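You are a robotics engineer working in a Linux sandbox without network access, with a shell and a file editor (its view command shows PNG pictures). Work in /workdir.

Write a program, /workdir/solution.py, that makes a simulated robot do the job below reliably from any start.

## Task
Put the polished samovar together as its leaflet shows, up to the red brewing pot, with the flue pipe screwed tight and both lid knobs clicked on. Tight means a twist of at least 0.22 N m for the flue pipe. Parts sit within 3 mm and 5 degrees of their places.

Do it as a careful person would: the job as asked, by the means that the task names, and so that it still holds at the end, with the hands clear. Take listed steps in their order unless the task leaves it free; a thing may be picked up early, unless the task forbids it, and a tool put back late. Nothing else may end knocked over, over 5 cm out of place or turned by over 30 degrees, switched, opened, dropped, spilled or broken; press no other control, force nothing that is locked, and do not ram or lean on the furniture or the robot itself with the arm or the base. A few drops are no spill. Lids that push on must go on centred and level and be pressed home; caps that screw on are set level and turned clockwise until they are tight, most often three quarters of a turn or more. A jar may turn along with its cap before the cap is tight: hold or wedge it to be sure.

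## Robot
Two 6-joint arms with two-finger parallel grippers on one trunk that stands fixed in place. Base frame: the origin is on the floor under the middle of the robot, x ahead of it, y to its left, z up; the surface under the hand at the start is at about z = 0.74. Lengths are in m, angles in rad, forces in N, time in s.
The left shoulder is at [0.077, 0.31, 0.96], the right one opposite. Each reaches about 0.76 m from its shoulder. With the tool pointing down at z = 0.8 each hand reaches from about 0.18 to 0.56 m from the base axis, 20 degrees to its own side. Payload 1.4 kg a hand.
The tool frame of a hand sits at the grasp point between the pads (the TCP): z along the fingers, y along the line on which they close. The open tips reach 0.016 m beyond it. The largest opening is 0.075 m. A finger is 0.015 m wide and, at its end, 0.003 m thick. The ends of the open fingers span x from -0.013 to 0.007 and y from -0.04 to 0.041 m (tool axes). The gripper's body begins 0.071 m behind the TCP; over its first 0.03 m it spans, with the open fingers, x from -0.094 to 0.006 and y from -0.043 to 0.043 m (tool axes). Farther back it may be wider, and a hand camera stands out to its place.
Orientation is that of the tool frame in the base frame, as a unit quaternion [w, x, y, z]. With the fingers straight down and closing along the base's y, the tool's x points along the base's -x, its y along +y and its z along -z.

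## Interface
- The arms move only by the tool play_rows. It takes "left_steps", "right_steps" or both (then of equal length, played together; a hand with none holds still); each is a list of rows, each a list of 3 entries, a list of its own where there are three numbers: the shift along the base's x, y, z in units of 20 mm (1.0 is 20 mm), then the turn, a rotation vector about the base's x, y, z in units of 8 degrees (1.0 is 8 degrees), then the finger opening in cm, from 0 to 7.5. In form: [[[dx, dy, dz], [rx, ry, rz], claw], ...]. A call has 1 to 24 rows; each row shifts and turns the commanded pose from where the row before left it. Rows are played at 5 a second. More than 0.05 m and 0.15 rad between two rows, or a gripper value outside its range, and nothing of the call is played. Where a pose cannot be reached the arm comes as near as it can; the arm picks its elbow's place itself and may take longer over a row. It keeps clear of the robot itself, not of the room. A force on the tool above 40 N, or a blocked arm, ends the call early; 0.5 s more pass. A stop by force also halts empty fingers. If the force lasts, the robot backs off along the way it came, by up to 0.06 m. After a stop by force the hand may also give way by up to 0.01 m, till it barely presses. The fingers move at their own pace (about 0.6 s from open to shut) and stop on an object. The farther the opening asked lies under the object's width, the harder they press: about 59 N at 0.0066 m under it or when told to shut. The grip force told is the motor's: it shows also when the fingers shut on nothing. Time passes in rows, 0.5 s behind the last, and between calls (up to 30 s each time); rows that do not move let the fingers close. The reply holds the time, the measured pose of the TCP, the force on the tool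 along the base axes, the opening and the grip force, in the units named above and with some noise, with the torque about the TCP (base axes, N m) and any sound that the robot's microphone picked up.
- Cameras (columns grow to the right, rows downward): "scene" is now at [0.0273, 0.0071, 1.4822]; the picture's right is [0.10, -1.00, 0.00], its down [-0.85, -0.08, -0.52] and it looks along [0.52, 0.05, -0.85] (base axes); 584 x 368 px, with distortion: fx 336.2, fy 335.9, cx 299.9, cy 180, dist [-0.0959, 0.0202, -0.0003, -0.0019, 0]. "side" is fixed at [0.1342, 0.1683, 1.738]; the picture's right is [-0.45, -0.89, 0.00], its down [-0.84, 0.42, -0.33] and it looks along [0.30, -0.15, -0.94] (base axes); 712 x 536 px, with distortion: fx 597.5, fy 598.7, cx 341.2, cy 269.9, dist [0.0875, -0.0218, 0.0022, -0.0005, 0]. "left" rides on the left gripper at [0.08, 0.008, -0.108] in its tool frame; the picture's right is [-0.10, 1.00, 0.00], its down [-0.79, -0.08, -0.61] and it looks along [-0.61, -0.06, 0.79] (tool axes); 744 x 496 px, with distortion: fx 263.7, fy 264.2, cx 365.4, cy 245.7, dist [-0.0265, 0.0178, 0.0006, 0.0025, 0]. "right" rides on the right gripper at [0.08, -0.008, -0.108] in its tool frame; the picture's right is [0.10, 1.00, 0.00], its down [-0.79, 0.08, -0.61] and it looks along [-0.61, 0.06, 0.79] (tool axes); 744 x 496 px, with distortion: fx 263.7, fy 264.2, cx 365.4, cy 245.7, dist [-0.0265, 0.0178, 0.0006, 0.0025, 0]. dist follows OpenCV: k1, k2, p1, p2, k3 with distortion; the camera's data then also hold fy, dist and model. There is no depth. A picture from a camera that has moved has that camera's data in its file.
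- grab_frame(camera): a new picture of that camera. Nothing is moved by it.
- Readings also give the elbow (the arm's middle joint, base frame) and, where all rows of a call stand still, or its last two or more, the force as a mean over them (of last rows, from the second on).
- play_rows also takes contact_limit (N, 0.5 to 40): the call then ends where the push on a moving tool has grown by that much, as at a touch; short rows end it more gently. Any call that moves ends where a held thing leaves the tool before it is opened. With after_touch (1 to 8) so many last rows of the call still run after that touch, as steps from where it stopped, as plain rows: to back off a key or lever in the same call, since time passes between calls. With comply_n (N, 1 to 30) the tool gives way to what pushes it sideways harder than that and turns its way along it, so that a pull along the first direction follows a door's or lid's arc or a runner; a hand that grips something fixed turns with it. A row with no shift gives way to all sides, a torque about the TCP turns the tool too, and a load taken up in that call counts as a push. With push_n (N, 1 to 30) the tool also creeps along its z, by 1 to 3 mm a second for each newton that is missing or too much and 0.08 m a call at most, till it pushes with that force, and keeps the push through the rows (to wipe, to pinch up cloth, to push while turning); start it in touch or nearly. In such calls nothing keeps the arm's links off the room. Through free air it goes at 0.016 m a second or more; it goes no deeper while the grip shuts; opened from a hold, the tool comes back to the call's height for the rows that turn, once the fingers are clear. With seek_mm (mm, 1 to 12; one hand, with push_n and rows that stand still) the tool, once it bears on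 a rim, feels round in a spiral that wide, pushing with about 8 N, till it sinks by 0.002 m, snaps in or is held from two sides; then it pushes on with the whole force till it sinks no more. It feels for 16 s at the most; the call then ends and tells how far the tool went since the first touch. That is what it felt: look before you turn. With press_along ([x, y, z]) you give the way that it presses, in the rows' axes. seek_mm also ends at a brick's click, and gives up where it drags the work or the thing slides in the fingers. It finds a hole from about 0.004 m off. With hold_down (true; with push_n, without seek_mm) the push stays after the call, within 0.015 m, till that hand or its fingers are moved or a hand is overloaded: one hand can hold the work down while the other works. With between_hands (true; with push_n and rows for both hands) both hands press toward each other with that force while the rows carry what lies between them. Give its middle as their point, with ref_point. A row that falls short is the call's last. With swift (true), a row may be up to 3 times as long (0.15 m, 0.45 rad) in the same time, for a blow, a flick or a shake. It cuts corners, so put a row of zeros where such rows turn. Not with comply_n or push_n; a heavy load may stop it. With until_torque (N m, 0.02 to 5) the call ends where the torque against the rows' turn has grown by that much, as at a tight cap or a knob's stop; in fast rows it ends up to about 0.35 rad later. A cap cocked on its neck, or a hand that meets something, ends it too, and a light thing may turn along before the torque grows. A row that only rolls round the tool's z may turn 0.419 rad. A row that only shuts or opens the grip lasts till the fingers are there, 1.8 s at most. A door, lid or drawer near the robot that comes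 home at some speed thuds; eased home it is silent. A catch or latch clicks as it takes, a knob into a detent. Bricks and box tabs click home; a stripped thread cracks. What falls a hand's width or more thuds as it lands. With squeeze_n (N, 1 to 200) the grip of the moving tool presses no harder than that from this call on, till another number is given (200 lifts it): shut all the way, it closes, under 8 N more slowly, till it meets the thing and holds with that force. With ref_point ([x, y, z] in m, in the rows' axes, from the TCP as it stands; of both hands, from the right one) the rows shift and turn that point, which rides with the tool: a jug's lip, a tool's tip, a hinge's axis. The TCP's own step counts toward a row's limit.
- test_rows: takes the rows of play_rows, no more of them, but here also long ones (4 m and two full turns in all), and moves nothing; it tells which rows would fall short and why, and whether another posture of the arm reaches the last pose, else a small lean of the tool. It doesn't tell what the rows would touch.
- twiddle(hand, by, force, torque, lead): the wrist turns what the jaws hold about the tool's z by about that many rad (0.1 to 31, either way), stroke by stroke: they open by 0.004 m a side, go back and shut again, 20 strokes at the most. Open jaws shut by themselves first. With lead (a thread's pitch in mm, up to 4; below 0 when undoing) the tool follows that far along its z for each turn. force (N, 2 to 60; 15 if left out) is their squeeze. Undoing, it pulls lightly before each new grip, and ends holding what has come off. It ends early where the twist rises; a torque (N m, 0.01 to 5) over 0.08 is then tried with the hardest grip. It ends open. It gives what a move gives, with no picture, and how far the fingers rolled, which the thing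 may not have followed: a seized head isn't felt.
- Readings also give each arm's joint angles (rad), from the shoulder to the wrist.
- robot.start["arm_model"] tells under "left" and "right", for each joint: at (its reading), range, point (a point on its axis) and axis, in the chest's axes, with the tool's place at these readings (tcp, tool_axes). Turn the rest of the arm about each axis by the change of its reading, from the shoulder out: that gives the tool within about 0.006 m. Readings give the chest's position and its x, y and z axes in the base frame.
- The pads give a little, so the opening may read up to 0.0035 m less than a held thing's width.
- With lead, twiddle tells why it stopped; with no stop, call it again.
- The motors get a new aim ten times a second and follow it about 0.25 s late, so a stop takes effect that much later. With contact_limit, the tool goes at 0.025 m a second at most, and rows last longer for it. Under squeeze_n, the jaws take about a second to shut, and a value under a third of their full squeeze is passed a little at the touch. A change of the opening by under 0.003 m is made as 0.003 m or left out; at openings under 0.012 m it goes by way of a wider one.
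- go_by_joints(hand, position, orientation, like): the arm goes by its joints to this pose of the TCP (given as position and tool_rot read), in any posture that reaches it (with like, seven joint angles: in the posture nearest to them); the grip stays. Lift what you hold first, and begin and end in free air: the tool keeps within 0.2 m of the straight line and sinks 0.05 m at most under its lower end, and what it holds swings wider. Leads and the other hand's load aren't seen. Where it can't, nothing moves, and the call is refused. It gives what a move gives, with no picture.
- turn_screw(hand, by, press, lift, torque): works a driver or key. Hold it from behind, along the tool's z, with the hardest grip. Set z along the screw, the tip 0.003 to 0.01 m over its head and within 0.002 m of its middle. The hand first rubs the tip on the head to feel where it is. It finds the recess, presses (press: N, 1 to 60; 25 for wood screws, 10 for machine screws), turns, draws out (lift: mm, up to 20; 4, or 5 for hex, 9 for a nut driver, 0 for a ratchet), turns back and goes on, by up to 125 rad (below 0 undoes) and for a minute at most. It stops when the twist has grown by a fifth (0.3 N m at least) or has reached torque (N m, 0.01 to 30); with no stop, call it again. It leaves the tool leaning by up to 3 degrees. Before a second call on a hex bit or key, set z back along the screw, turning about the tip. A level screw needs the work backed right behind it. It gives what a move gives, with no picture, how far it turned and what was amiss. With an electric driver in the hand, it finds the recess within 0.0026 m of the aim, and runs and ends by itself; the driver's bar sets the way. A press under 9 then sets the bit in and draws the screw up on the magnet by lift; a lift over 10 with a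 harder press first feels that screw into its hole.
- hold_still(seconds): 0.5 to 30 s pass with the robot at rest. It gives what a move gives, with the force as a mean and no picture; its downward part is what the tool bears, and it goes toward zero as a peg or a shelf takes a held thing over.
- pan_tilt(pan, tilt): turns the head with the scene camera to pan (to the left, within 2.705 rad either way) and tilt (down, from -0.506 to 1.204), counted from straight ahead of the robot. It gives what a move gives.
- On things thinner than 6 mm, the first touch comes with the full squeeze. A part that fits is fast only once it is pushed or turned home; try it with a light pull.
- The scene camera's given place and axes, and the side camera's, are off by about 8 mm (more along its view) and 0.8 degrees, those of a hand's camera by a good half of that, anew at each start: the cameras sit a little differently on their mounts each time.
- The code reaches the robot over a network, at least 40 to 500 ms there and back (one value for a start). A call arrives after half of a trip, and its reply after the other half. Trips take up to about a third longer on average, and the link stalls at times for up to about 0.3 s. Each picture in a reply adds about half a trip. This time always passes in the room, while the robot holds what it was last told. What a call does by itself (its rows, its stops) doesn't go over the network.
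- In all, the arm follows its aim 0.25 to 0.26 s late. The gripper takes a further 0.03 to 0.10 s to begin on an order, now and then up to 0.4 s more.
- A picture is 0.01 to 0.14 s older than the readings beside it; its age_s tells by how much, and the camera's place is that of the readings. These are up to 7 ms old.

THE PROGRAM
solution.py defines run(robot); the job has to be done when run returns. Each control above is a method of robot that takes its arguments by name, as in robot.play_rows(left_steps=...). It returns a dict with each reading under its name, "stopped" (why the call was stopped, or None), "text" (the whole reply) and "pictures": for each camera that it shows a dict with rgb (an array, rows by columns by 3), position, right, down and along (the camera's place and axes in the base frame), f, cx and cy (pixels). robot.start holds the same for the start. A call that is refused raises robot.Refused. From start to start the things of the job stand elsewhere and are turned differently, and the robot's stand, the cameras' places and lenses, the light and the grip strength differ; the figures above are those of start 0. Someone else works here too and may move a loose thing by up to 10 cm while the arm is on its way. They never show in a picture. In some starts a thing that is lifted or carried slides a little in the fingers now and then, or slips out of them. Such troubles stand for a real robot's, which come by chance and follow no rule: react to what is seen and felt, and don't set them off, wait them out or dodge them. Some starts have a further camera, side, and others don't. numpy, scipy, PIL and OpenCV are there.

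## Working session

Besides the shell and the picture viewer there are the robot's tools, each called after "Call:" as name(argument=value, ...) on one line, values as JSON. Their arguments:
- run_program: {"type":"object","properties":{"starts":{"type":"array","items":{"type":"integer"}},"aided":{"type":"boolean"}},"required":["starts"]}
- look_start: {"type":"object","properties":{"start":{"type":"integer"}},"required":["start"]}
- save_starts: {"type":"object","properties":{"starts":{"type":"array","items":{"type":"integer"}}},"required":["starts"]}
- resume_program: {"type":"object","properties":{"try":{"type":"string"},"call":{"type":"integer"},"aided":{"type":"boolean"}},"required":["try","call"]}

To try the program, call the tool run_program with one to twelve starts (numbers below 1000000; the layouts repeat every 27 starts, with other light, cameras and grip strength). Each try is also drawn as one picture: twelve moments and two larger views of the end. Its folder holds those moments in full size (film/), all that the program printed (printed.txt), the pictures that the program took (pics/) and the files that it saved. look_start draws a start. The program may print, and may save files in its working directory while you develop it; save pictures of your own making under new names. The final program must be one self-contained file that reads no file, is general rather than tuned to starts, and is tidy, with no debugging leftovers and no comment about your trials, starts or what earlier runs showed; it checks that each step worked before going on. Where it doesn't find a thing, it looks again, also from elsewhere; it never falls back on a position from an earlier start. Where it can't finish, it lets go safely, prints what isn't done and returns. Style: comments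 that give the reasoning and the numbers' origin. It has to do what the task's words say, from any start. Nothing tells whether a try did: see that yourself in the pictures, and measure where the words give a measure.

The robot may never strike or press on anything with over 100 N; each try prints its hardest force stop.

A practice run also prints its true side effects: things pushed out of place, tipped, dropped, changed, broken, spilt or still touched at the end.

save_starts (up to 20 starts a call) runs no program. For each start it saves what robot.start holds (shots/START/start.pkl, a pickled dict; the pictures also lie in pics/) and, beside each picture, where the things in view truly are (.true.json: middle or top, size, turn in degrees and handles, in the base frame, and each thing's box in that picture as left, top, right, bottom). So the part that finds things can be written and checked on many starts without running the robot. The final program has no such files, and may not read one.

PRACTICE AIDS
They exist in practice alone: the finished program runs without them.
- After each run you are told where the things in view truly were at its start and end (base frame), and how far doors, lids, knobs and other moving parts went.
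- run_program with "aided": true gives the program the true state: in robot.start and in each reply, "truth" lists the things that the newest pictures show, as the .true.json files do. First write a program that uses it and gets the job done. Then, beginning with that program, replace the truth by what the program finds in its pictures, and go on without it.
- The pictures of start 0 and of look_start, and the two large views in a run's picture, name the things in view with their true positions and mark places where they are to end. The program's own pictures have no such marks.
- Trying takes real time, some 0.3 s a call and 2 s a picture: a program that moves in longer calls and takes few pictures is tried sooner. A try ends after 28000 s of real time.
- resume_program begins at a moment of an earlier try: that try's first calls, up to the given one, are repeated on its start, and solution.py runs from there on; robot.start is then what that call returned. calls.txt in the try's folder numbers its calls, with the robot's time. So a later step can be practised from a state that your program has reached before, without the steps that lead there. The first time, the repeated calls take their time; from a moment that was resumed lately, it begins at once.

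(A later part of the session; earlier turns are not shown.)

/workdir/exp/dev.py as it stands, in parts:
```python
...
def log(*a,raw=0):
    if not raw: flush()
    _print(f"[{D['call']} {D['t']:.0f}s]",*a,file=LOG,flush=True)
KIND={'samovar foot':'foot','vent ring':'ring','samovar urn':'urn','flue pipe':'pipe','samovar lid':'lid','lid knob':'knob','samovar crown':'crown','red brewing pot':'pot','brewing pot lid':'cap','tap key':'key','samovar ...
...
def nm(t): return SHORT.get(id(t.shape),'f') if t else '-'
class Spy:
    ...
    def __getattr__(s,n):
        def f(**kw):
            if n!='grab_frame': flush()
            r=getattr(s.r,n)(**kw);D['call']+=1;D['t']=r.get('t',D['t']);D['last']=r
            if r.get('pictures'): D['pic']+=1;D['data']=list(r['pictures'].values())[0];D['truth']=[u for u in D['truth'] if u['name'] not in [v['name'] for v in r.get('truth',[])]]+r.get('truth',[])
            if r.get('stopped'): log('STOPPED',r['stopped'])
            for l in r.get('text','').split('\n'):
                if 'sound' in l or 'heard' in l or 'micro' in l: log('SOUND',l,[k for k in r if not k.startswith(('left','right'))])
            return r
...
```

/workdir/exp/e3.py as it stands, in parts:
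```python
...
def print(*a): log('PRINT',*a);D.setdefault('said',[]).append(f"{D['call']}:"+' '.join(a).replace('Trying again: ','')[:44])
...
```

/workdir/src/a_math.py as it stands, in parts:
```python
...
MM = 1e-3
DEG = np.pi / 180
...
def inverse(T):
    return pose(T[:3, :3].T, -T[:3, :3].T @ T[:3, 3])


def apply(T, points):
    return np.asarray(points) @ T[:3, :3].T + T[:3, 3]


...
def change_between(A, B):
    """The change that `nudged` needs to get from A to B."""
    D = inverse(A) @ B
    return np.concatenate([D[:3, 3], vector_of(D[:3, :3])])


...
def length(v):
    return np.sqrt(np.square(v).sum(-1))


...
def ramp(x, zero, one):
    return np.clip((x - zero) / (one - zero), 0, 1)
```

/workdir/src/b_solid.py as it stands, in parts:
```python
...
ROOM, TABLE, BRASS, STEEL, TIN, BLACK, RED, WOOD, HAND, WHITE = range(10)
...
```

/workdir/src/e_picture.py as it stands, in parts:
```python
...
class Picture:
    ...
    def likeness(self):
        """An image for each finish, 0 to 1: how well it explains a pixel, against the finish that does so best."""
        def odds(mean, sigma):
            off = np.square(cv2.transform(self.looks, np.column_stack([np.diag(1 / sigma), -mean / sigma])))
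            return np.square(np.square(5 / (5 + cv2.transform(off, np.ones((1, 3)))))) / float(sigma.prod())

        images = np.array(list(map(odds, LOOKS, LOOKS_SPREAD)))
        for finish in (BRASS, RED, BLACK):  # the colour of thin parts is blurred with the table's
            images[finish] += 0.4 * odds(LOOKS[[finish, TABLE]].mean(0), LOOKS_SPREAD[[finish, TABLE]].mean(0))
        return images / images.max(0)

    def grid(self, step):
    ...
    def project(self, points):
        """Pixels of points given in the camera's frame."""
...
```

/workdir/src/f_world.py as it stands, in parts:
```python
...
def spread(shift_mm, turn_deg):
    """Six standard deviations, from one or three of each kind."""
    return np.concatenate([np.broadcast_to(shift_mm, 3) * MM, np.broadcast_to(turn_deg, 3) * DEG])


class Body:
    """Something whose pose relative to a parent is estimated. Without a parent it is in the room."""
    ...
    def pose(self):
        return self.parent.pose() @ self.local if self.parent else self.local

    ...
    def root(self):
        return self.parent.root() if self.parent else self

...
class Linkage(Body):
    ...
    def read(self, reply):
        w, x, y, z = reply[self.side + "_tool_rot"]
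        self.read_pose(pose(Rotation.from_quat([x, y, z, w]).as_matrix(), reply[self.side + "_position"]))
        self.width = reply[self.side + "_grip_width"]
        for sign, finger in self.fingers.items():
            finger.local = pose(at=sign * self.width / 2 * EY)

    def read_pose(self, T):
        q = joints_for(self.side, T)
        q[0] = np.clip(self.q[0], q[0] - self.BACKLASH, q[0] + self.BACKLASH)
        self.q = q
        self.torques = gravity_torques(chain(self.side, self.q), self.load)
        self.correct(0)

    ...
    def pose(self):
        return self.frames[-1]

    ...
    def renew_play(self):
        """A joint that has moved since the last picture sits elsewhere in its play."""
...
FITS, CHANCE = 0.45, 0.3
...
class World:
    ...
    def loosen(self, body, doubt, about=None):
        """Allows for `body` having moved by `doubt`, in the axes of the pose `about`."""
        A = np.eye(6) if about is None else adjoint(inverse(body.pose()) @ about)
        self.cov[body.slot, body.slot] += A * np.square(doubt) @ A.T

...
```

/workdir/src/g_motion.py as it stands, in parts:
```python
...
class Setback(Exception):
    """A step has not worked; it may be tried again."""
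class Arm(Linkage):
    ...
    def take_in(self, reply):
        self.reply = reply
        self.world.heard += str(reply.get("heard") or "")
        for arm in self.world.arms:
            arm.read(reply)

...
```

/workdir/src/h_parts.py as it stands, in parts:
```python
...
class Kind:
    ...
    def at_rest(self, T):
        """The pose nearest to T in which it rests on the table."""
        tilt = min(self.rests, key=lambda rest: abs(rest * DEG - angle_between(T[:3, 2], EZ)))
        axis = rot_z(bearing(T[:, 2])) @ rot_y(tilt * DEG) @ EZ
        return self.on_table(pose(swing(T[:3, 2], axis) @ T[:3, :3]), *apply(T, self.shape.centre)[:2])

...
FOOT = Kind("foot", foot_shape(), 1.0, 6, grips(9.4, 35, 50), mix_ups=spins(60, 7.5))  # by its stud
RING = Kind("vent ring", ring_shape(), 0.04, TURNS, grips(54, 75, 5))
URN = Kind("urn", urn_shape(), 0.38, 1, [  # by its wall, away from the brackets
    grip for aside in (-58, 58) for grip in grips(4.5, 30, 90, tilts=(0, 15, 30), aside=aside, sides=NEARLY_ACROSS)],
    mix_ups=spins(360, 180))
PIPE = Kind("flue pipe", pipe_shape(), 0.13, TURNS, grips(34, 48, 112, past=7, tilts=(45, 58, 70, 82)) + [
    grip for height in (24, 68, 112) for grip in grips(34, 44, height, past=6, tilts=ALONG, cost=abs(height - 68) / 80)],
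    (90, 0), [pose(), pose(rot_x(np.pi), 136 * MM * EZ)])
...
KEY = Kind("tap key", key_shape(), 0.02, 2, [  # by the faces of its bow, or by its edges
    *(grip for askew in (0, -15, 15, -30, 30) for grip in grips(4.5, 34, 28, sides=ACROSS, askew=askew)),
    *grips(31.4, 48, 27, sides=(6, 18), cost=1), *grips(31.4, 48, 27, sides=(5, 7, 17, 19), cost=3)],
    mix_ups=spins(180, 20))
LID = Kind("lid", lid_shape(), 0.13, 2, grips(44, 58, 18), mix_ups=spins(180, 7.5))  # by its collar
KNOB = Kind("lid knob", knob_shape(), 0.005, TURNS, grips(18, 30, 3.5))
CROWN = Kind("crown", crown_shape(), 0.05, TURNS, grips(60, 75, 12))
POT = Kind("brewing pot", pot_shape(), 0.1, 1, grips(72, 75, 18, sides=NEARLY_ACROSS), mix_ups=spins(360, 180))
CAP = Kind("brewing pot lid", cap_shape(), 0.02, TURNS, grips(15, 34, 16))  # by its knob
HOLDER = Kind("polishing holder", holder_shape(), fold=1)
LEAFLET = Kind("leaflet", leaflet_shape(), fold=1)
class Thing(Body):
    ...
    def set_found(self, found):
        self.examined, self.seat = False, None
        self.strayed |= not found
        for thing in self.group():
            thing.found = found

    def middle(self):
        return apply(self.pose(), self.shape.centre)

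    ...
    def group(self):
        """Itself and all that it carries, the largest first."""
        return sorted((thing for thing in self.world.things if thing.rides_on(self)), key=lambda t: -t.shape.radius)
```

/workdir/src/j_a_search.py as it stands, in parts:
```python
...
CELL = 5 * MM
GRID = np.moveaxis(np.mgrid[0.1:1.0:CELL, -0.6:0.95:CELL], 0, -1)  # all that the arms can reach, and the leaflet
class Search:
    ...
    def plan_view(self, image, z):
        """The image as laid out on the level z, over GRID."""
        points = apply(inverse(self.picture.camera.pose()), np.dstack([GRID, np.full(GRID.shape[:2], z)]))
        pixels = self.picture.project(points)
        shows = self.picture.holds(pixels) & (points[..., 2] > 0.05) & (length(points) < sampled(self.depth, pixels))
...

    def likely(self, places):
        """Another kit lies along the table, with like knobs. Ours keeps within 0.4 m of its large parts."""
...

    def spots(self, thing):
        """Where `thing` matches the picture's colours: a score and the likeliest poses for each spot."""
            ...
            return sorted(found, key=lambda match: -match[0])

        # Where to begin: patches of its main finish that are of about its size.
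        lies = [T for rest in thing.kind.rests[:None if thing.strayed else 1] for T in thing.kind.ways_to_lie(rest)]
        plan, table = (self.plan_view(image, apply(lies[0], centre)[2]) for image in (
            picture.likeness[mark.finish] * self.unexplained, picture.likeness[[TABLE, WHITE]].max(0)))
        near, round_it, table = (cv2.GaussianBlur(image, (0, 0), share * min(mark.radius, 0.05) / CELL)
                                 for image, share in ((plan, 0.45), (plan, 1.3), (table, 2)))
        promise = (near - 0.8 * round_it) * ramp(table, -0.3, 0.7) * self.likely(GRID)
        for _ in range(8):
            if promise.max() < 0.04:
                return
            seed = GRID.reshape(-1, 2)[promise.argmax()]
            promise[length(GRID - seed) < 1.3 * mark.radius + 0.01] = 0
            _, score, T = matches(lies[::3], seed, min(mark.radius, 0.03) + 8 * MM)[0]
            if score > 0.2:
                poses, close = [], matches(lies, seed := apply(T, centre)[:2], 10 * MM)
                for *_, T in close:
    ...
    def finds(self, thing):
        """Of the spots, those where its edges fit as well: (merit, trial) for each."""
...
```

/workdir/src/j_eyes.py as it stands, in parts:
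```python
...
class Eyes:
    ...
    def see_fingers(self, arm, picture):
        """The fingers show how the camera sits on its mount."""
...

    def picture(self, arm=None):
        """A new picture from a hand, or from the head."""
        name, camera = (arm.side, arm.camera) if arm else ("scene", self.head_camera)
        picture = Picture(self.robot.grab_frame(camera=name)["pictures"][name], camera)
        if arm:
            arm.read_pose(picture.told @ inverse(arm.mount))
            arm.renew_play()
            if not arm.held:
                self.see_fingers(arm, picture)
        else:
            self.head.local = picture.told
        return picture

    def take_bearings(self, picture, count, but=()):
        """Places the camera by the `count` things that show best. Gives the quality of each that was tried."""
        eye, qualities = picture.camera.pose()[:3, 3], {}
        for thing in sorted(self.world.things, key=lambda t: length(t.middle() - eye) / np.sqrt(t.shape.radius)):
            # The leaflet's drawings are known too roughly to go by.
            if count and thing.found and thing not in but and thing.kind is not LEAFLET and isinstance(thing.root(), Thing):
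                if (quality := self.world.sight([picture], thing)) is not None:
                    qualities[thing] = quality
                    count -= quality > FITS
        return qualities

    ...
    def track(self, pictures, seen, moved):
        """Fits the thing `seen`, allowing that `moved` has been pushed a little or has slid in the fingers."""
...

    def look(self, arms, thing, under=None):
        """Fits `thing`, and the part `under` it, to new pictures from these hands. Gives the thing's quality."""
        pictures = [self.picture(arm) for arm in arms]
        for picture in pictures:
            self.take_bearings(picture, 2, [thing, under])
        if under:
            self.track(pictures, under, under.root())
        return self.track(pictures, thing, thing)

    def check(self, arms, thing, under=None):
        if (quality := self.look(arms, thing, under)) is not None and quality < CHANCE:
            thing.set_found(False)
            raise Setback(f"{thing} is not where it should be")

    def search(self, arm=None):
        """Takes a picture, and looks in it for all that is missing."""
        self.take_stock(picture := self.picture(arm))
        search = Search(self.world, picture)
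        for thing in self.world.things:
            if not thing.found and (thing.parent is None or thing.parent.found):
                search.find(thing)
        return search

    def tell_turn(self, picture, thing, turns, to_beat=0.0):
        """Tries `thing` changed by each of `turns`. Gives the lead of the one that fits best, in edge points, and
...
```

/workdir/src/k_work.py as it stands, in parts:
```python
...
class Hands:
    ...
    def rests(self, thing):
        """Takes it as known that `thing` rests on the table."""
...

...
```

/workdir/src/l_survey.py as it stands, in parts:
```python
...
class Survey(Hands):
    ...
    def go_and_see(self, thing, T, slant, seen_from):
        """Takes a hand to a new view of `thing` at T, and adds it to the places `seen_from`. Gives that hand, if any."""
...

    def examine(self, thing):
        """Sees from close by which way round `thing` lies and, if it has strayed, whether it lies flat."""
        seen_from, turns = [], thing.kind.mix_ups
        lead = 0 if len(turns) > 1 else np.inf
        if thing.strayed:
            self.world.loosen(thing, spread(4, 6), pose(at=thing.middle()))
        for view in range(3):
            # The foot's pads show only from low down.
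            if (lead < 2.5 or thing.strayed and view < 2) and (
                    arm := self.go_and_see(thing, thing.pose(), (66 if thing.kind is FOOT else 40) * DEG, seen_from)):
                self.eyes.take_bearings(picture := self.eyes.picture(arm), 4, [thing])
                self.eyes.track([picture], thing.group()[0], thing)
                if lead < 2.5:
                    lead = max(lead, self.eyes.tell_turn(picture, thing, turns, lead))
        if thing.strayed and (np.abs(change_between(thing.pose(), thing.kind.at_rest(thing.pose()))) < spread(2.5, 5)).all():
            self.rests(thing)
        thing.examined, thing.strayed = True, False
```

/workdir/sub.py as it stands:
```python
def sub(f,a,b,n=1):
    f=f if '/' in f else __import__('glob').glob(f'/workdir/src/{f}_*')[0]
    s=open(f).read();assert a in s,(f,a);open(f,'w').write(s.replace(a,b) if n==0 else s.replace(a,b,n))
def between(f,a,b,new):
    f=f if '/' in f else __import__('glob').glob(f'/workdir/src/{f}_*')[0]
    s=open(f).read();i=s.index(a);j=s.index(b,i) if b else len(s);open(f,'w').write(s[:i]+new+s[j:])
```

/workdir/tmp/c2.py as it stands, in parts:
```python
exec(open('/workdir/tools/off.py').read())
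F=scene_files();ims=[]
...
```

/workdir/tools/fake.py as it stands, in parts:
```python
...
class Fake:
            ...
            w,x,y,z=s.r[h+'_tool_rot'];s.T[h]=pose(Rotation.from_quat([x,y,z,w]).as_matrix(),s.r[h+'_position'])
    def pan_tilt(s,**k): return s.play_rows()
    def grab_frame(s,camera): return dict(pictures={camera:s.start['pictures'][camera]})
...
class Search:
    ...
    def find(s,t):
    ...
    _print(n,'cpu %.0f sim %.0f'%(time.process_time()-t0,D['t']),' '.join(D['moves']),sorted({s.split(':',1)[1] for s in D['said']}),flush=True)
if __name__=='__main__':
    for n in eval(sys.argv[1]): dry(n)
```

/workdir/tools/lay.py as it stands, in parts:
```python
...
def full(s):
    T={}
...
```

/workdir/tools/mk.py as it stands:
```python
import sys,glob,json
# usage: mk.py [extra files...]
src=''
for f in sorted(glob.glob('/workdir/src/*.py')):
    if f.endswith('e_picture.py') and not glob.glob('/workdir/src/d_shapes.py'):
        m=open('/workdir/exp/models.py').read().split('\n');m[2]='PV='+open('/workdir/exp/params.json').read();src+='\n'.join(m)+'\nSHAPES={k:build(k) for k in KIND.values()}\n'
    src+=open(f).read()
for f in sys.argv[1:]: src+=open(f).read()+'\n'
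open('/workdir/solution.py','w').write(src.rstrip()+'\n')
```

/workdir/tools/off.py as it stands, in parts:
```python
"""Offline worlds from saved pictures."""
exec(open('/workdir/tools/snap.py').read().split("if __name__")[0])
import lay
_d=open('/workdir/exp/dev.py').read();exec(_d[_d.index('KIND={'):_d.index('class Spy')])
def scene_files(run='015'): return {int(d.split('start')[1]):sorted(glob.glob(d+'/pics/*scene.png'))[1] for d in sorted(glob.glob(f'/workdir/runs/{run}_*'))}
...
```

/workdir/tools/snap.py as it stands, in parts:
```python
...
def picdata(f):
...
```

```bash
cd /workdir && export OMP_NUM_THREADS=1 && python - <<'E'
from sub import *
between('/workdir/src/j_eyes.py','    def picture(self','    def take_bearings','''    def picture(self, arm=None):
        """A new picture from a hand, or from the head."""
        def grab(name, camera):
            return Picture(self.robot.grab_frame(camera=name)["pictures"][name], camera)

        if not arm:
            picture = grab("scene", self.head_camera)
            self.head.local = picture.told
            return picture
        # A picture is a little older than the place told with it, so the arm has to be at rest.
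        for attempt in range(4):
            if attempt:
                arm.take_in(self.robot.hold_still(seconds=0.5))
            picture, before = grab(arm.side, arm.camera), arm.pose()
            arm.read_pose(picture.told @ inverse(arm.mount))
            if length((arm.pose() - before)[:3, 3]) < 0.5 * MM:
                break
        arm.renew_play()
        if not arm.held:
            self.see_fingers(arm, picture)
        return picture

''')
sub('/workdir/exp/dev.py',"            if r.get('stopped'):","            if n=='hold_still': log('HOLD')\n            if r.get('stopped'):")
E
cat > tools/fs.py <<'E'
"""Finder test on first scene pictures: fs.py "016" [starts]"""
import sys;sys.path.insert(0,'/workdir/tools')
exec(open('/workdir/tools/off.py').read())
def survey(f,start,verbose=()):
    w=World();pic=Picture(picdata(f));pic.camera=Body(w,None,pic.told,spread((8,8,14),.8))
    for kind in (LEAFLET, LID, FOOT, URN, POT, HOLDER, CROWN, RING, PIPE, CAP, KEY, KNOB, KNOB): Thing(w,kind)
    s=Search(w,pic);truth=lay.full(start%27);out=[]
    for t in w.things:
        if nm(t) in verbose:
            for sc,ps in s.spots(t): print('   spot',nm(t),'%.2f'%sc,ps[0][:3,3]*1e3)
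        m=sorted((round(x[0],2) for x in s.finds(t)),reverse=True);s.find(t)
        e=min((length((t.middle()-u['centre'])[:2]) for u in truth if KIND.get(u['name'])==nm(t)),default=0)
        out.append(f"{nm(t)[:4]}{'' if t.found and e<.055 else '!!!'} {','.join(map(str,m[:3]))}")
    print(start,' '.join(out),flush=True);return w,pic,s
if __name__=='__main__':
    for n,f in scene_files(sys.argv[1]).items():
        if len(sys.argv)<3 or n in eval(sys.argv[2]): survey(f,n,sys.argv[3:])
E
python tools/fs.py 016 "[4,5]" knob
```

```text
   spot knob 0.27 [ 220. -125.  740.]
   spot knob 0.25 [221.2  39.8 740. ]
   spot knob 0.25 [221.3 -72.5 740. ]
   spot knob 0.24 [406.9 303.9 740. ]
   spot knob 0.21 [220.3  82.  740. ]
   spot knob 0.25 [219.4  37.7 740. ]
   spot knob 0.22 [220.3 117.  740. ]
   spot knob 0.27 [ 220. -125.  740.]
   spot knob 0.25 [221.2  39.8 740. ]
   spot knob 0.25 [221.3 -72.5 740. ]
   spot knob 0.24 [406.9 303.9 740. ]
   spot knob 0.21 [220.3  82.  740. ]
   spot knob 0.25 [219.4  37.7 740. ]
   spot knob 0.22 [220.3 117.  740. ]
4 leaf 2.22 lid 2.44,2.35 foot 2.54 urn 2.16 pot 2.2 hold 2.3 crow 2.46,2.15 ring 2.35,2.32,2.32 pipe 2.28 cap 2.6 key 2.28,2.25 knob!!!  knob!!! 
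   spot knob 0.95 [252.  234.3 740. ]
   spot knob 0.79 [456.1 -21.9 740. ]
   spot knob 0.37 [ 282.9 -237.3  740. ]
   spot knob 0.23 [ 912.2 -288.7  740. ]
   spot knob 0.51 [247.2  31.6 740. ]
   spot knob 0.30 [456.9 279.1 740. ]
   spot knob 0.26 [449.9 336.2 740. ]
   spot knob 0.79 [456.1 -21.9 740. ]
   spot knob 0.37 [ 282.9 -237.3  740. ]
   spot knob 0.23 [ 912.2 -288.7  740. ]
   spot knob 0.51 [247.2  31.6 740. ]
   spot knob 0.30 [456.9 279.1 740. ]
   spot knob 0.26 [449.9 336.2 740. ]
5 leaf 2.31 lid 2.46,2.36 foot 2.55 urn 2.18 pot 2.22,2.15 hold 2.35 crow 2.52,1.95 ring 2.14,2.12 pipe 2.29 cap 2.62 key 2.22 knob 2.61,2.44 knob 2.44
```

```bash
cd /workdir && export OMP_NUM_THREADS=1 && cat > tmp/t.py <<'E'
exec(open('tools/fs.py').read().split("if __name__")[0])
w,pic,s=survey(scene_files('016')[4],4)
plan,table=(s.plan_view(im,.7495) for im in (pic.likeness[BLACK]*s.unexplained,pic.likeness[[TABLE,WHITE]].max(0)))
r=KNOB.shape.exact[0].radius
near,ro,tb=(cv2.GaussianBlur(im,(0,0),sh*r/CELL) for im,sh in ((plan,.45),(plan,1.3),(table,2)))
pr=(near-.8*ro)*ramp(tb,-.3,.7)
im=np.vstack([np.hstack([plan,table]),np.hstack([pr*4,s.plan_view(pic.likeness[HAND],.7495)])])
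cv2.imwrite('tmp/a.png',cv2.resize((np.clip(im,0,1)*255).astype(np.uint8),None,fx=2,fy=2))
for p in ([.281,.193,.75],[.605,-.038,.75]):
    x,y=pic.project(apply(inverse(pic.camera.pose()),p)).round().astype(int);print(pic.looks[y-1:y+2,x-1:x+2].mean((0,1))*100,pic.likeness[:,y,x])
E
python tmp/t.py
```

```text
4 leaf 2.22 lid 2.44,2.35 foot 2.54 urn 2.16 pot 2.2 hold 2.3 crow 2.46,2.15 ring 2.35,2.32,2.32 pipe 2.28 cap 2.6 key 2.28,2.25 knob!!!  knob!!! 
[-117.4   -1.6    0.2] [0.  0.  0.  0.4 0.3 0.5 0.  0.  1.  0. ]
[-75.4  -2.5  -0.6] [0.1 0.  0.  1.  0.1 0.2 0.  0.  0.4 0. ]
```

View /workdir/tmp/a.png

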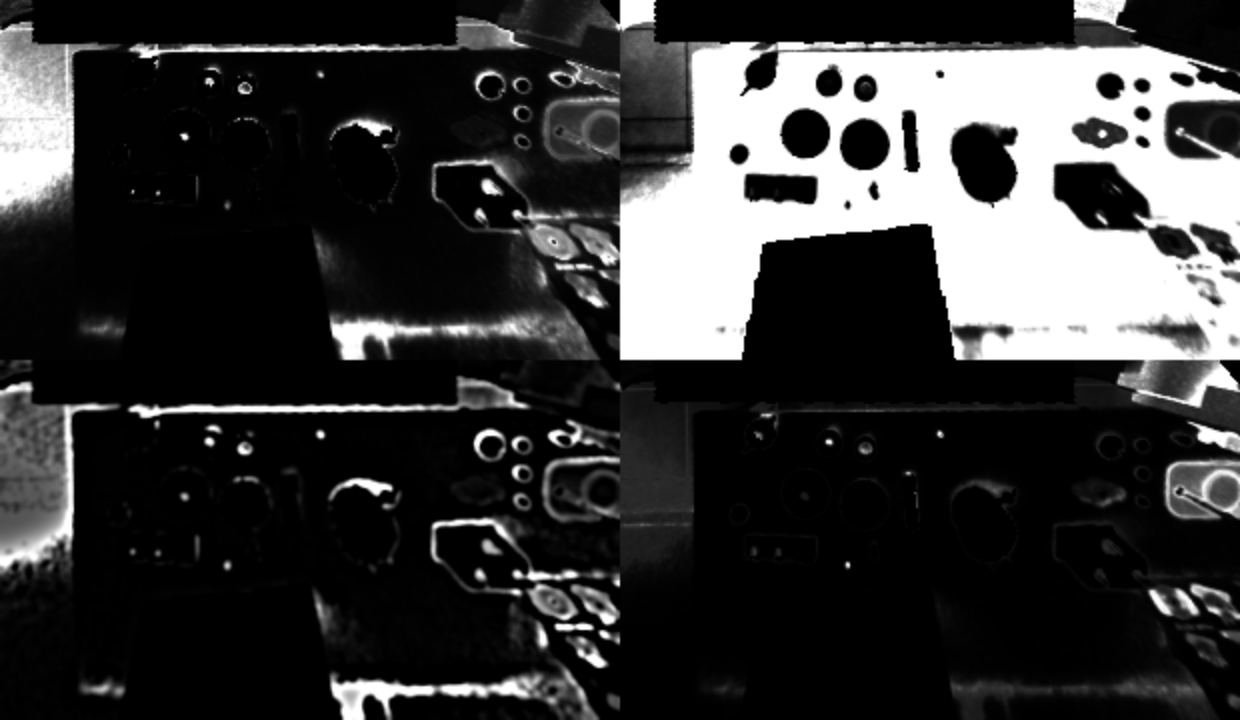

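```bash
cd /workdir && export OMP_NUM_THREADS=1 && python - <<'E'
from sub import *
S='/workdir/src/j_a_search.py'
sub(S,"""        promise = (near - 0.8 * round_it) * ramp(table, -0.3, 0.7) * self.likely(GRID)
""","""        # The table's edges are lines along x or y that are longer than any part.
        lines = [cv2.morphologyEx(near, cv2.MORPH_OPEN, np.ones(size)) for size in ((1, 45), (45, 1))]
        promise = (near - np.max([0.8 * round_it, *lines], 0)) * ramp(table, -0.3, 0.7) * self.likely(GRID)
""")
sub('e',"""        return images / images.max(0)
""","""        # Black parts are glossy, and may look like anything dark and grey.
        images[BLACK] = np.max([images[BLACK], images[HAND], images[STEEL] * ramp(self.looks[..., 0], -0.4, -0.8)], 0)
        return images / images.max(0)
""")
between('l','    def examine(self',None,'''    def examine(self, thing):
        """Sees from close by which way round `thing` lies and, if it has strayed, whether it lies flat."""
        seen_from, turns = [], thing.kind.mix_ups
        lead = 0 if len(turns) > 1 else np.inf
        if thing.strayed:
            self.world.loosen(thing, spread(4, 6), pose(at=thing.middle()))
        for view in range(3):
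            # The foot's pads show only from low down.
            if (lead < 2.5 or thing.strayed and view < 2) and (
                    arm := self.go_and_see(thing, thing.pose(), (66 if thing.kind is FOOT else 40) * DEG, seen_from)):
                picture, = self.eyes.check([arm], thing)
                if lead < 2.5:
                    lead = max(lead, self.eyes.tell_turn(picture, thing, turns, lead))
        if thing.strayed and (np.abs(change_between(thing.pose(), thing.kind.at_rest(thing.pose()))) < spread(2.5, 5)).all():
            self.rests(thing)
        thing.examined, thing.strayed = True, False


''')
between('/workdir/src/j_eyes.py','    def look(self','    def search(','''    def look(self, arms, thing, under=None):
        """Fits `thing`, and the part `under` it, to new pictures from these hands. Gives them, and the thing's quality."""
        pictures = [self.picture(arm) for arm in arms]
        for picture in pictures:
            self.take_bearings(picture, 2, [thing, under])
        if under:
            self.track(pictures, under, under.root())
        return pictures, self.track(pictures, thing.group()[0], thing)

    def check(self, arms, thing, under=None):
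        """Looks, and gives `thing` up if it is not there."""
        pictures, quality = self.look(arms, thing, under)
        if quality is not None and quality < CHANCE:
            thing.set_found(False)
            raise Setback(f"{thing} is not where it should be")
        return pictures

''')
E
(python tools/fs.py 016 > tmp/o1 &  python tools/fs.py 015 > tmp/o2; wait; cat tmp/o1 tmp/o2)
```

```text
0 leaf 2.21 lid 2.49,2.37 foot 2.56 urn 2.21 pot 2.33,2.32 hold 2.36 crow 2.52,1.91 ring 2.28,2.28 pipe 2.07 cap 2.66 key 2.33,2.29 knob 2.57,2.56 knob 2.56
1 leaf 2.25 lid 2.47,2.34 foot 2.56 urn 2.12 pot 2.26 hold 2.39 crow 2.49,2.48,2.1 ring 2.33,2.31 pipe 2.4 cap 2.54 key 2.28,2.26 knob 2.57,2.42 knob 2.42
2 leaf 2.39 lid 2.44,2.37 foot 2.57 urn 2.31 pot 2.37 hold 2.38 crow 2.54,2.02,1.99 ring 2.33,2.31 pipe 2.05 cap 2.64 key 2.19,2.19,1.87 knob 2.53,2.42 knob 2.43
4 leaf 2.22 lid 2.44,2.35 foot 2.55 urn 2.16 pot 2.2,2.19 hold 2.3 crow 2.47,2.46,2.16 ring 2.35,2.33 pipe 2.26 cap 2.59 key 2.2 knob 2.54,2.12 knob 2.12
5 leaf 2.31 lid 2.46,2.36 foot 2.55 urn 2.18 pot 2.22,2.15 hold 2.35 crow 2.52,1.95 ring 2.14,2.12 pipe 2.31 cap 2.63 key 2.21 knob 2.56,2.41 knob 2.41
6 leaf 2.22 lid 2.4,2.32 foot 2.55,1.84 urn 2.29 pot 2.13,2.11 hold 2.35 crow 2.4,2.38,1.98 ring 2.21,2.19 pipe 2.38 cap 2.58 key 2.1,2.1 knob 2.52,2.43 knob 2.43
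1 leaf 2.23 lid 2.46,2.35 foot 2.54 urn 2.06 pot 2.27 hold 2.39 crow 2.47,2.46,2.1 ring 2.28,2.26 pipe 2.4 cap 2.6 key 2.29,2.28 knob 2.51,2.47 knob 2.47
10 leaf 2.15 lid 2.41,2.3 foot 2.47 urn 2.2 pot 2.29,2.27 hold 2.31 crow 2.36,1.91,1.91 ring 2.06,2.04 pipe 2.18 cap 2.57 key 2.18,2.17 knob 2.51,2.5 knob 2.5
11 leaf 2.42 lid 2.43,2.34,1.86 foot 2.56,1.81 urn 2.25 pot 2.34,2.24 hold 2.39 crow 2.5,2.01,1.94 ring 2.37,2.36 pipe 1.82 cap 2.6 key 2.39,2.34 knob 2.55,2.48 knob 2.48
12 leaf 2.23 lid 2.4,2.32 foot 2.53 urn 2.11 pot 2.16,2.15 hold 2.31 crow 2.4 ring 1.9,1.86 pipe 2.0 cap 2.53 key 1.82 knob 2.47,2.44 knob 2.46
13 leaf 2.18 lid 2.45,2.36 foot 2.55 urn 2.27 pot 2.34 hold 2.37 crow 2.42,2.41,1.97 ring 2.27,2.26 pipe 2.21 cap 2.59 key 2.37,2.34 knob 2.54,2.48 knob 2.48
2 leaf 2.33 lid 2.46,2.37 foot 2.57 urn 2.27 pot 2.4,2.35 hold 2.36 crow 2.52,2.01,1.96 ring 2.35,2.33 pipe 1.95,1.9 cap 2.64 key 2.16,2.06 knob 2.6,2.39 knob 2.39
4 leaf 2.19 lid 2.42,2.35 foot 2.54 urn 2.16 pot 2.26,2.23 hold 2.34 crow 2.45,2.15 ring 2.31,2.31,2.31 pipe 2.25 cap 2.6 key 2.22,2.14 knob 2.49,2.29 knob 2.28
5 leaf 2.3 lid 2.43,2.36 foot 2.54 urn 2.21 pot 2.29,2.13 hold 2.36 crow 2.54,2.53,1.96 ring 2.15,2.14 pipe 2.37 cap 2.59 key 2.19 knob 2.62,2.48 knob 2.45
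6 leaf!!!  lid 2.37,2.3,1.86 foot 2.51,1.86 urn 2.3 pot 2.18 hold 2.35 crow 2.26,1.91 ring 2.24 pipe 2.46 cap 2.51,1.94 key 2.07 knob 2.52,2.4,1.84 knob 2.4,1.84
7 leaf 2.21 lid 2.43,2.34 foot 2.56 urn 2.26 pot 2.35,2.34 hold 2.41 crow 2.48,2.15,2.13 ring 2.46,2.44 pipe 1.9 cap 2.62 key 2.27 knob 2.58,2.55 knob 2.55
8 leaf 2.17 lid 2.44,2.33 foot 2.54 urn 2.13 pot 2.2,2.2 hold 2.35 crow 2.28 ring 2.02,2.0 pipe 2.18 cap 2.61 key 2.28,2.26 knob 2.56,2.51 knob 2.5
9 leaf 2.23 lid 2.46,2.35 foot 2.56 urn 2.16 pot 2.3,2.18 hold 2.35 crow 2.43,2.41,1.95 ring 2.28,2.25 pipe 1.88 cap 2.61 key 2.21,2.09 knob 2.54,2.45 knob 2.46
```

```bash
cd /workdir; sed -i 's/^LAST=.*/LAST=99/' exp/e3.py && python tools/mk.py exp/dev.py exp/e3.py && sed -i 's/^    def pan_tilt(s,\*\*k): return s.play_rows()/&\n    hold_still=pan_tilt/' tools/fake.py && timeout 200 python tools/fake.py "[4]"
```

```text
4 cpu 22 sim 796 ring:l1 foot:l0 ring:l1 urn:l1 pipe:l7 pipe:l1 handle:r4 handle:r4 key:r7 lid:r1 knob:l1 knob:r2 crown:r1 pot:r1 cap:r1 []
```

Call:
run_program(starts=[1,4,6,9,10,13], aided=true)

```text
start 1: the program ran to its end; ended at 1577 s after 1472 calls; force stops 0; side effects: none; picture: runs/017_start1/film.png
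truly, at the start (base frame, m): samovar foot middle [0.461, 0.005, 0.776], turned -21.0 degrees; vent ring middle [0.341, 0.15, 0.752], turned 63.0 degrees; samovar urn middle [0.334, 0.301, 0.796], turned -93.0 degrees; tap key middle [0.357, -0.394, 0.767], turned 20.0 degrees; samovar handle middle [0.533, -0.199, 0.757], turned -92.0 degrees; samovar handle middle [0.531, -0.259, 0.757], turned -92.0 degrees; samovar lid middle [0.365, -0.159, 0.753], turned -92.0 degrees; samovar crown middle [0.231, -0.134, 0.754], turned -60.0 degrees; red brewing pot middle [0.285, -0.331, 0.769], turned -87.0 degrees; brewing pot lid middle [0.446, -0.343, 0.754], turned 114.0 degrees; flue pipe middle [0.283, 0.024, 0.757], turned -166.0 degrees; lid knob middle [0.464, 0.161, 0.749], turned 129.0 degrees; lid knob middle [0.444, -0.285, 0.749], turned -92.0 degrees; polishing holder middle [0.533, -0.199, 0.753], turned -92.0 degrees
truly, at the end (base frame, m): samovar foot middle [0.337, 0.025, 0.776], turned -40.0 degrees; vent ring middle [0.337, 0.025, 0.782], turned 53.0 degrees; samovar urn middle [0.318, 0.003, 0.843], turned -41.0 degrees; tap key middle [0.28, -0.04, 0.841], turned 140.0 degrees; samovar handle middle [0.397, -0.028, 0.877], turned -41.0 degrees; samovar handle middle [0.274, 0.077, 0.877], turned -40.0 degrees; samovar lid middle [0.336, 0.024, 0.906], turned -40.0 degrees; samovar crown middle [0.336, 0.024, 0.933], turned -99.0 degrees; red brewing pot middle [0.335, 0.024, 0.97], turned -40.0 degrees; brewing pot lid middle [0.335, 0.024, 1.006], turned 178.0 degrees; flue pipe middle [0.337, 0.025, 0.866], turned 113.0 degrees; lid knob middle [0.303, 0.052, 0.916], turned 104.0 degrees; lid knob middle [0.37, -0.004, 0.916], turned -87.0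 degrees; large gear middle [0.265, 0.605, 0.764], turned -90.0 degrees; gear cover middle [0.375, 0.57, 0.754], turned -90.0 degrees; paddle beater middle [0.505, 0.58, 0.809], turned -90.0 degrees
CHECK pot:3.5mm,1d,t0 cpu 85 ['52:the urn is not where it should be', '1129:stopped in row 24 (left hand): the arm was b', '1157:the fingers have not got hold of the crown', '1195:the fingers have not got hold of the crown', '1243:the fingers have not got hold of the crown']

start 4: the program ran to its end; ended at 1323 s after 1059 calls; force stops 0; side effects: none; picture: runs/017_start4/film.png
truly, at the start (base frame, m): samovar foot middle [0.453, -0.009, 0.776], turned -92.0 degrees; vent ring middle [0.312, -0.005, 0.752], turned 21.0 degrees; samovar urn middle [0.45, 0.284, 0.796], turned -156.0 degrees; tap key middle [0.555, 0.013, 0.767], turned -128.0 degrees; samovar handle middle [0.565, -0.223, 0.757], turned -93.0 degrees; samovar handle middle [0.562, -0.283, 0.757], turned -93.0 degrees; samovar lid middle [0.427, -0.156, 0.753], turned -80.0 degrees; samovar crown middle [0.295, -0.094, 0.754], turned 77.0 degrees; red brewing pot middle [0.268, -0.258, 0.769], turned 138.0 degrees; brewing pot lid middle [0.477, -0.323, 0.754], turned -145.0 degrees; flue pipe middle [0.442, 0.105, 0.757], turned 3.0 degrees; lid knob middle [0.281, 0.181, 0.749], turned -43.0 degrees; lid knob middle [0.606, -0.053, 0.749], turned -31.0 degrees; polishing holder middle [0.565, -0.222, 0.753], turned -93.0 degrees
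truly, at the end (base frame, m): samovar foot middle [0.34, 0.022, 0.776], turned -101.0 degrees; vent ring middle [0.341, 0.022, 0.782], turned 41.0 degrees; samovar urn middle [0.321, 0.0, 0.843], turned -41.0 degrees; tap key middle [0.284, -0.043, 0.841], turned 139.0 degrees; samovar handle middle [0.402, -0.03, 0.877], turned -41.0 degrees; samovar handle middle [0.278, 0.075, 0.877], turned -40.0 degrees; samovar lid middle [0.427, -0.156, 0.753], turned -80.0 degrees; samovar crown middle [0.295, -0.094, 0.754], turned 77.0 degrees; red brewing pot middle [0.268, -0.258, 0.769], turned 138.0 degrees; brewing pot lid middle [0.477, -0.323, 0.754], turned -145.0 degrees; flue pipe middle [0.34, 0.022, 0.866], turned 8.0 degrees; lid knob middle [0.281, 0.181, 0.749], turned -43.0 degrees; lid knob middle [0.606, -0.053, 0.749], turned -31.0 degrees; large gear middle [0.315, 0.605, 0.764], turned -90.0 degrees; gear cover middle [0.425, 0.57, 0.754], turned -90.0 degrees
CHECK lid:250.3mm,-39d,t0 knob:267.7mm,0d,t0 knob:213.3mm,0d,t0 crown:218.0mm,0d,t0 pot:351.4mm,179d,t0 cap:448.7mm,0d,t0 cpu 73 ['862:the fingers have not got hold of the lid', '888:the fingers have not got hold of the lid', '914:the fingers have not got hold of the lid', '944:the fingers have not got hold of the lid', '972:the fingers have not got hold of the lid', '1002:the fingers have not got hold of the lid']

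start 6: the program ran to its end; ended at 1899 s after 1393 calls; force stops 0; side effects: none; picture: runs/017_start6/film.png
truly, at the start (base frame, m): samovar foot middle [0.448, 0.219, 0.776], turned 81.0 degrees; vent ring middle [0.587, 0.187, 0.752], turned -126.0 degrees; samovar urn middle [0.439, 0.539, 0.796], turned -174.0 degrees; tap key middle [0.563, -0.18, 0.767], turned -175.0 degrees; samovar handle middle [0.59, -0.017, 0.757], turned -91.0 degrees; samovar handle middle [0.589, -0.077, 0.757], turned -91.0 degrees; samovar lid middle [0.467, 0.064, 0.753], turned -92.0 degrees; samovar crown middle [0.346, -0.002, 0.754], turned 85.0 degrees; red brewing pot middle [0.442, -0.123, 0.769], turned -120.0 degrees; brewing pot lid middle [0.694, -0.109, 0.754], turned -134.0 degrees; flue pipe middle [0.611, 0.367, 0.757], turned -140.0 degrees; lid knob middle [0.374, 0.099, 0.749], turned -141.0 degrees; lid knob middle [0.437, 0.325, 0.749], turned 109.0 degrees; large gear middle [0.365, 0.805, 0.764], turned -90.0 degrees; gear cover middle [0.475, 0.77, 0.754], turned -90.0 degrees
truly, at the end (base frame, m): samovar foot middle [0.382, 0.096, 0.776], turned 21.0 degrees; vent ring middle [0.382, 0.096, 0.782], turned -150.0 degrees; samovar urn middle [0.363, 0.075, 0.843], turned -39.0 degrees; tap key middle [0.327, 0.032, 0.841], turned 143.0 degrees; samovar handle middle [0.444, 0.045, 0.877], turned -39.0 degrees; samovar handle middle [0.317, 0.148, 0.877], turned -39.0 degrees; samovar lid middle [0.382, 0.097, 0.906], turned -40.0 degrees; samovar crown middle [0.346, -0.002, 0.754], turned 85.0 degrees; red brewing pot middle [0.442, -0.123, 0.769], turned -120.0 degrees; brewing pot lid middle [0.694, -0.109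, 0.754], turned -134.0 degrees; flue pipe middle [0.382, 0.096, 0.866], turned -83.0 degrees; lid knob middle [0.416, 0.069, 0.916], turned -137.0 degrees; lid knob middle [0.349, 0.125, 0.916], turned 69.0 degrees; large gear middle [0.365, 0.805, 0.764], turned -90.0 degrees
CHECK key:3.0mm,2d,t0 crown:207.2mm,0d,t0 pot:302.0mm,-81d,t0 cap:450.4mm,0d,t0 cpu 77 ['1261:something has been moved', '1381:no hand can take the crown to its place', '1383:no hand can take the crown to its place', '1385:no hand can take the crown to its place', '1386:no hand can take the crown to its place', '1387:no hand can take the crown to its place']

start 9: the program ran to its end; ended at 1393 s after 1422 calls; force stops 0; side effects: none; picture: runs/017_start9/film.png
truly, at the start (base frame, m): samovar foot middle [0.474, 0.072, 0.776], turned -106.0 degrees; vent ring middle [0.334, 0.075, 0.752], turned 43.0 degrees; samovar urn middle [0.461, 0.378, 0.796], turned 165.0 degrees; tap key middle [0.602, -0.265, 0.767], turned -17.0 degrees; samovar handle middle [0.65, -0.122, 0.757], turned -70.0 degrees; samovar handle middle [0.671, -0.178, 0.757], turned -70.0 degrees; samovar lid middle [0.482, -0.094, 0.753], turned -77.0 degrees; samovar crown middle [0.338, -0.078, 0.754], turned 152.0 degrees; red brewing pot middle [0.388, -0.282, 0.769], turned -107.0 degrees; brewing pot lid middle [0.495, -0.33, 0.754], turned 50.0 degrees; flue pipe middle [0.633, 0.113, 0.757], turned 48.0 degrees; lid knob middle [0.375, -0.168, 0.749], turned -143.0 degrees; lid knob middle [0.486, 0.207, 0.749], turned -22.0 degrees; polishing holder middle [0.65, -0.121, 0.753], turned -70.0 degrees
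truly, at the end (base frame, m): samovar foot middle [0.356, 0.059, 0.776], turned -101.0 degrees; vent ring middle [0.356, 0.06, 0.782], turned 49.0 degrees; samovar urn middle [0.337, 0.037, 0.843], turned -39.0 degrees; tap key middle [0.302, -0.008, 0.841], turned -37.0 degrees; samovar handle middle [0.419, 0.01, 0.877], turned -39.0 degrees; samovar handle middle [0.293, 0.11, 0.877], turned -39.0 degrees; samovar lid middle [0.356, 0.059, 0.906], turned 142.0 degrees; samovar crown middle [0.356, 0.058, 0.933], turned 142.0 degrees; red brewing pot middle [0.356, 0.059, 0.97], turned -40.0 degrees; brewing pot lid middle [0.357, 0.059, 1.006], turned 115.0 degrees; flue pipe middle [0.356, 0.059, 0.866], turned -175.0 degrees; lid knob middle [0.322, 0.087, 0.916], turned -139.0 degrees; lid knob middle [0.391, 0.032, 0.916], turned -46.0 degrees; large gear middle [0.365, 0.655, 0.764], turned -90.0 degrees; gear cover middle [0.475, 0.62, 0.754], turned -90.0 degrees
OK 2.3 cpu 84 ['39:the lid is not where it should be']

start 10: the program ran to its end; ended at 1523 s after 1285 calls; force stops 0; side effects: sv handle2 is still touched; picture: runs/017_start10/film.png
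truly, at the start (base frame, m): samovar foot middle [0.588, 0.143, 0.776], turned -67.0 degrees; vent ring middle [0.366, 0.234, 0.752], turned -14.0 degrees; samovar urn middle [0.446, 0.464, 0.796], turned 159.0 degrees; tap key middle [0.525, -0.148, 0.767], turned -155.0 degrees; samovar handle middle [0.659, -0.078, 0.757], turned -88.0 degrees; samovar handle middle [0.661, -0.138, 0.757], turned -88.0 degrees; samovar lid middle [0.49, -0.023, 0.753], turned -91.0 degrees; samovar crown middle [0.316, -0.026, 0.754], turned -10.0 degrees; red brewing pot middle [0.363, -0.157, 0.769], turned -1.0 degrees; brewing pot lid middle [0.434, 0.097, 0.754], turned -92.0 degrees; flue pipe middle [0.622, 0.33, 0.757], turned -83.0 degrees; lid knob middle [0.337, 0.082, 0.749], turned -89.0 degrees; lid knob middle [0.436, 0.21, 0.749], turned 21.0 degrees
truly, at the end (base frame, m): samovar foot middle [0.339, 0.036, 0.776], turned -100.0 degrees; vent ring middle [0.339, 0.037, 0.782], turned -40.0 degrees; samovar urn middle [0.32, 0.016, 0.843], turned -41.0 degrees; tap key middle [0.378, 0.255, 0.767], turned -151.0 degrees; samovar handle middle [0.399, -0.016, 0.877], turned -41.0 degrees; samovar handle middle [0.127, -0.544, 0.93], turned -172.0 degrees; samovar lid middle [0.49, -0.023, 0.753], turned -91.0 degrees; samovar crown middle [0.319, 0.342, 0.754], turned 20.0 degrees; red brewing pot middle [0.363, -0.157, 0.769], turned -1.0 degrees; brewing pot lid middle [0.434, 0.097, 0.754], turned -92.0 degrees; flue pipe middle [0.339, 0.036, 0.866], turned -145.0 degrees; lid knob middle [0.294, 0.529, 0.749], turned 1.0 degrees; lid knob middle [0.389, 0.138, 0.749], turned 21.0 degrees; large gear middle [0.365, 0.755, 0.764], turned -90.0 degrees
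CHECK key:308.5mm,70d,t0 handle:160.4mm,0d,t45 lid:222.9mm,-50d,t0 knob:212.8mm,0d,t0 knob:200.4mm,0d,t0 crown:355.1mm,0d,t0 pot:278.7mm,40d,t0 cap:276.1mm cpu 75 ['236:something has been moved', '525:stopped in row 7 (left hand): the held thing', '538:the flue pipe is not where it should be', '1265:the handle does not go in', '1267:no hand can take the handle to its place', '1269:no hand can take the handle to its place']

start 13: the program ran to its end; ended at 2906 s after 2371 calls; force stops 0; side effects: none; picture: runs/017_start13/film.png
truly, at the start (base frame, m): samovar foot middle [0.455, 0.041, 0.776], turned -31.0 degrees; vent ring middle [0.334, 0.179, 0.752], turned -144.0 degrees; samovar urn middle [0.524, 0.298, 0.796], turned -60.0 degrees; tap key middle [0.656, -0.108, 0.767], turned 102.0 degrees; samovar handle middle [0.577, -0.226, 0.757], turned -86.0 degrees; samovar handle middle [0.581, -0.286, 0.757], turned -86.0 degrees; samovar lid middle [0.413, -0.167, 0.753], turned -103.0 degrees; samovar crown middle [0.364, -0.35, 0.754], turned -13.0 degrees; red brewing pot middle [0.589, -0.382, 0.769], turned -7.0 degrees; brewing pot lid middle [0.62, -0.048, 0.754], turned -85.0 degrees; flue pipe middle [0.619, 0.063, 0.757], turned -19.0 degrees; lid knob middle [0.309, -0.206, 0.749], turned 11.0 degrees; lid knob middle [0.34, 0.07, 0.749], turned 147.0 degrees; polishing holder middle [0.576, -0.225, 0.753], turned -86.0 degrees
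truly, at the end (base frame, m): samovar foot middle [0.35, 0.051, 0.776], turned -40.0 degrees; vent ring middle [0.35, 0.051, 0.782], turned -162.0 degrees; samovar urn middle [0.328, 0.033, 0.843], turned -50.0 degrees; tap key middle [0.656, -0.108, 0.767], turned 102.0 degrees; samovar handle middle [0.577, -0.226, 0.757], turned -86.0 degrees; samovar handle middle [0.581, -0.286, 0.757], turned -86.0 degrees; samovar lid middle [0.413, -0.167, 0.753], turned -103.0 degrees; samovar crown middle [0.364, -0.35, 0.754], turned -13.0 degrees; red brewing pot middle [0.589, -0.382, 0.769], turned -7.0 degrees; brewing pot lid middle [0.62, -0.048, 0.754], turned -85.0 degrees; flue pipe middle [0.347, 0.05, 0.866], turned -160.0 degrees; lid knob middle [0.309, -0.206, 0.749], turned 11.0 degrees; lid knob middle [0.374, 0.302, 0.749], turned 178.0 degrees; large gear middle [0.365, 0.605, 0.764], turned -90.0 degrees; gear cover middle [0.475, 0.57, 0.754], turned -90.0 degrees
CHECK pipe:3.2mm,0d,t180 key:393.1mm,-28d,t0 handle:302.0mm,0d,t14 handle:455.2mm,0d,t14 lid:273.7mm,-53d,t0 knob:287.3mm,0d,t0 knob:279.0mm,0d,t0 crown:43 cpu 90 ['904:the flue pipe does not get tight', '1261:the flue pipe does not get tight', '1609:the flue pipe does not get tight', '1970:the flue pipe does not get tight', '2327:the flue pipe does not get tight', '2356:the flue pipe is not where it should be']
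```

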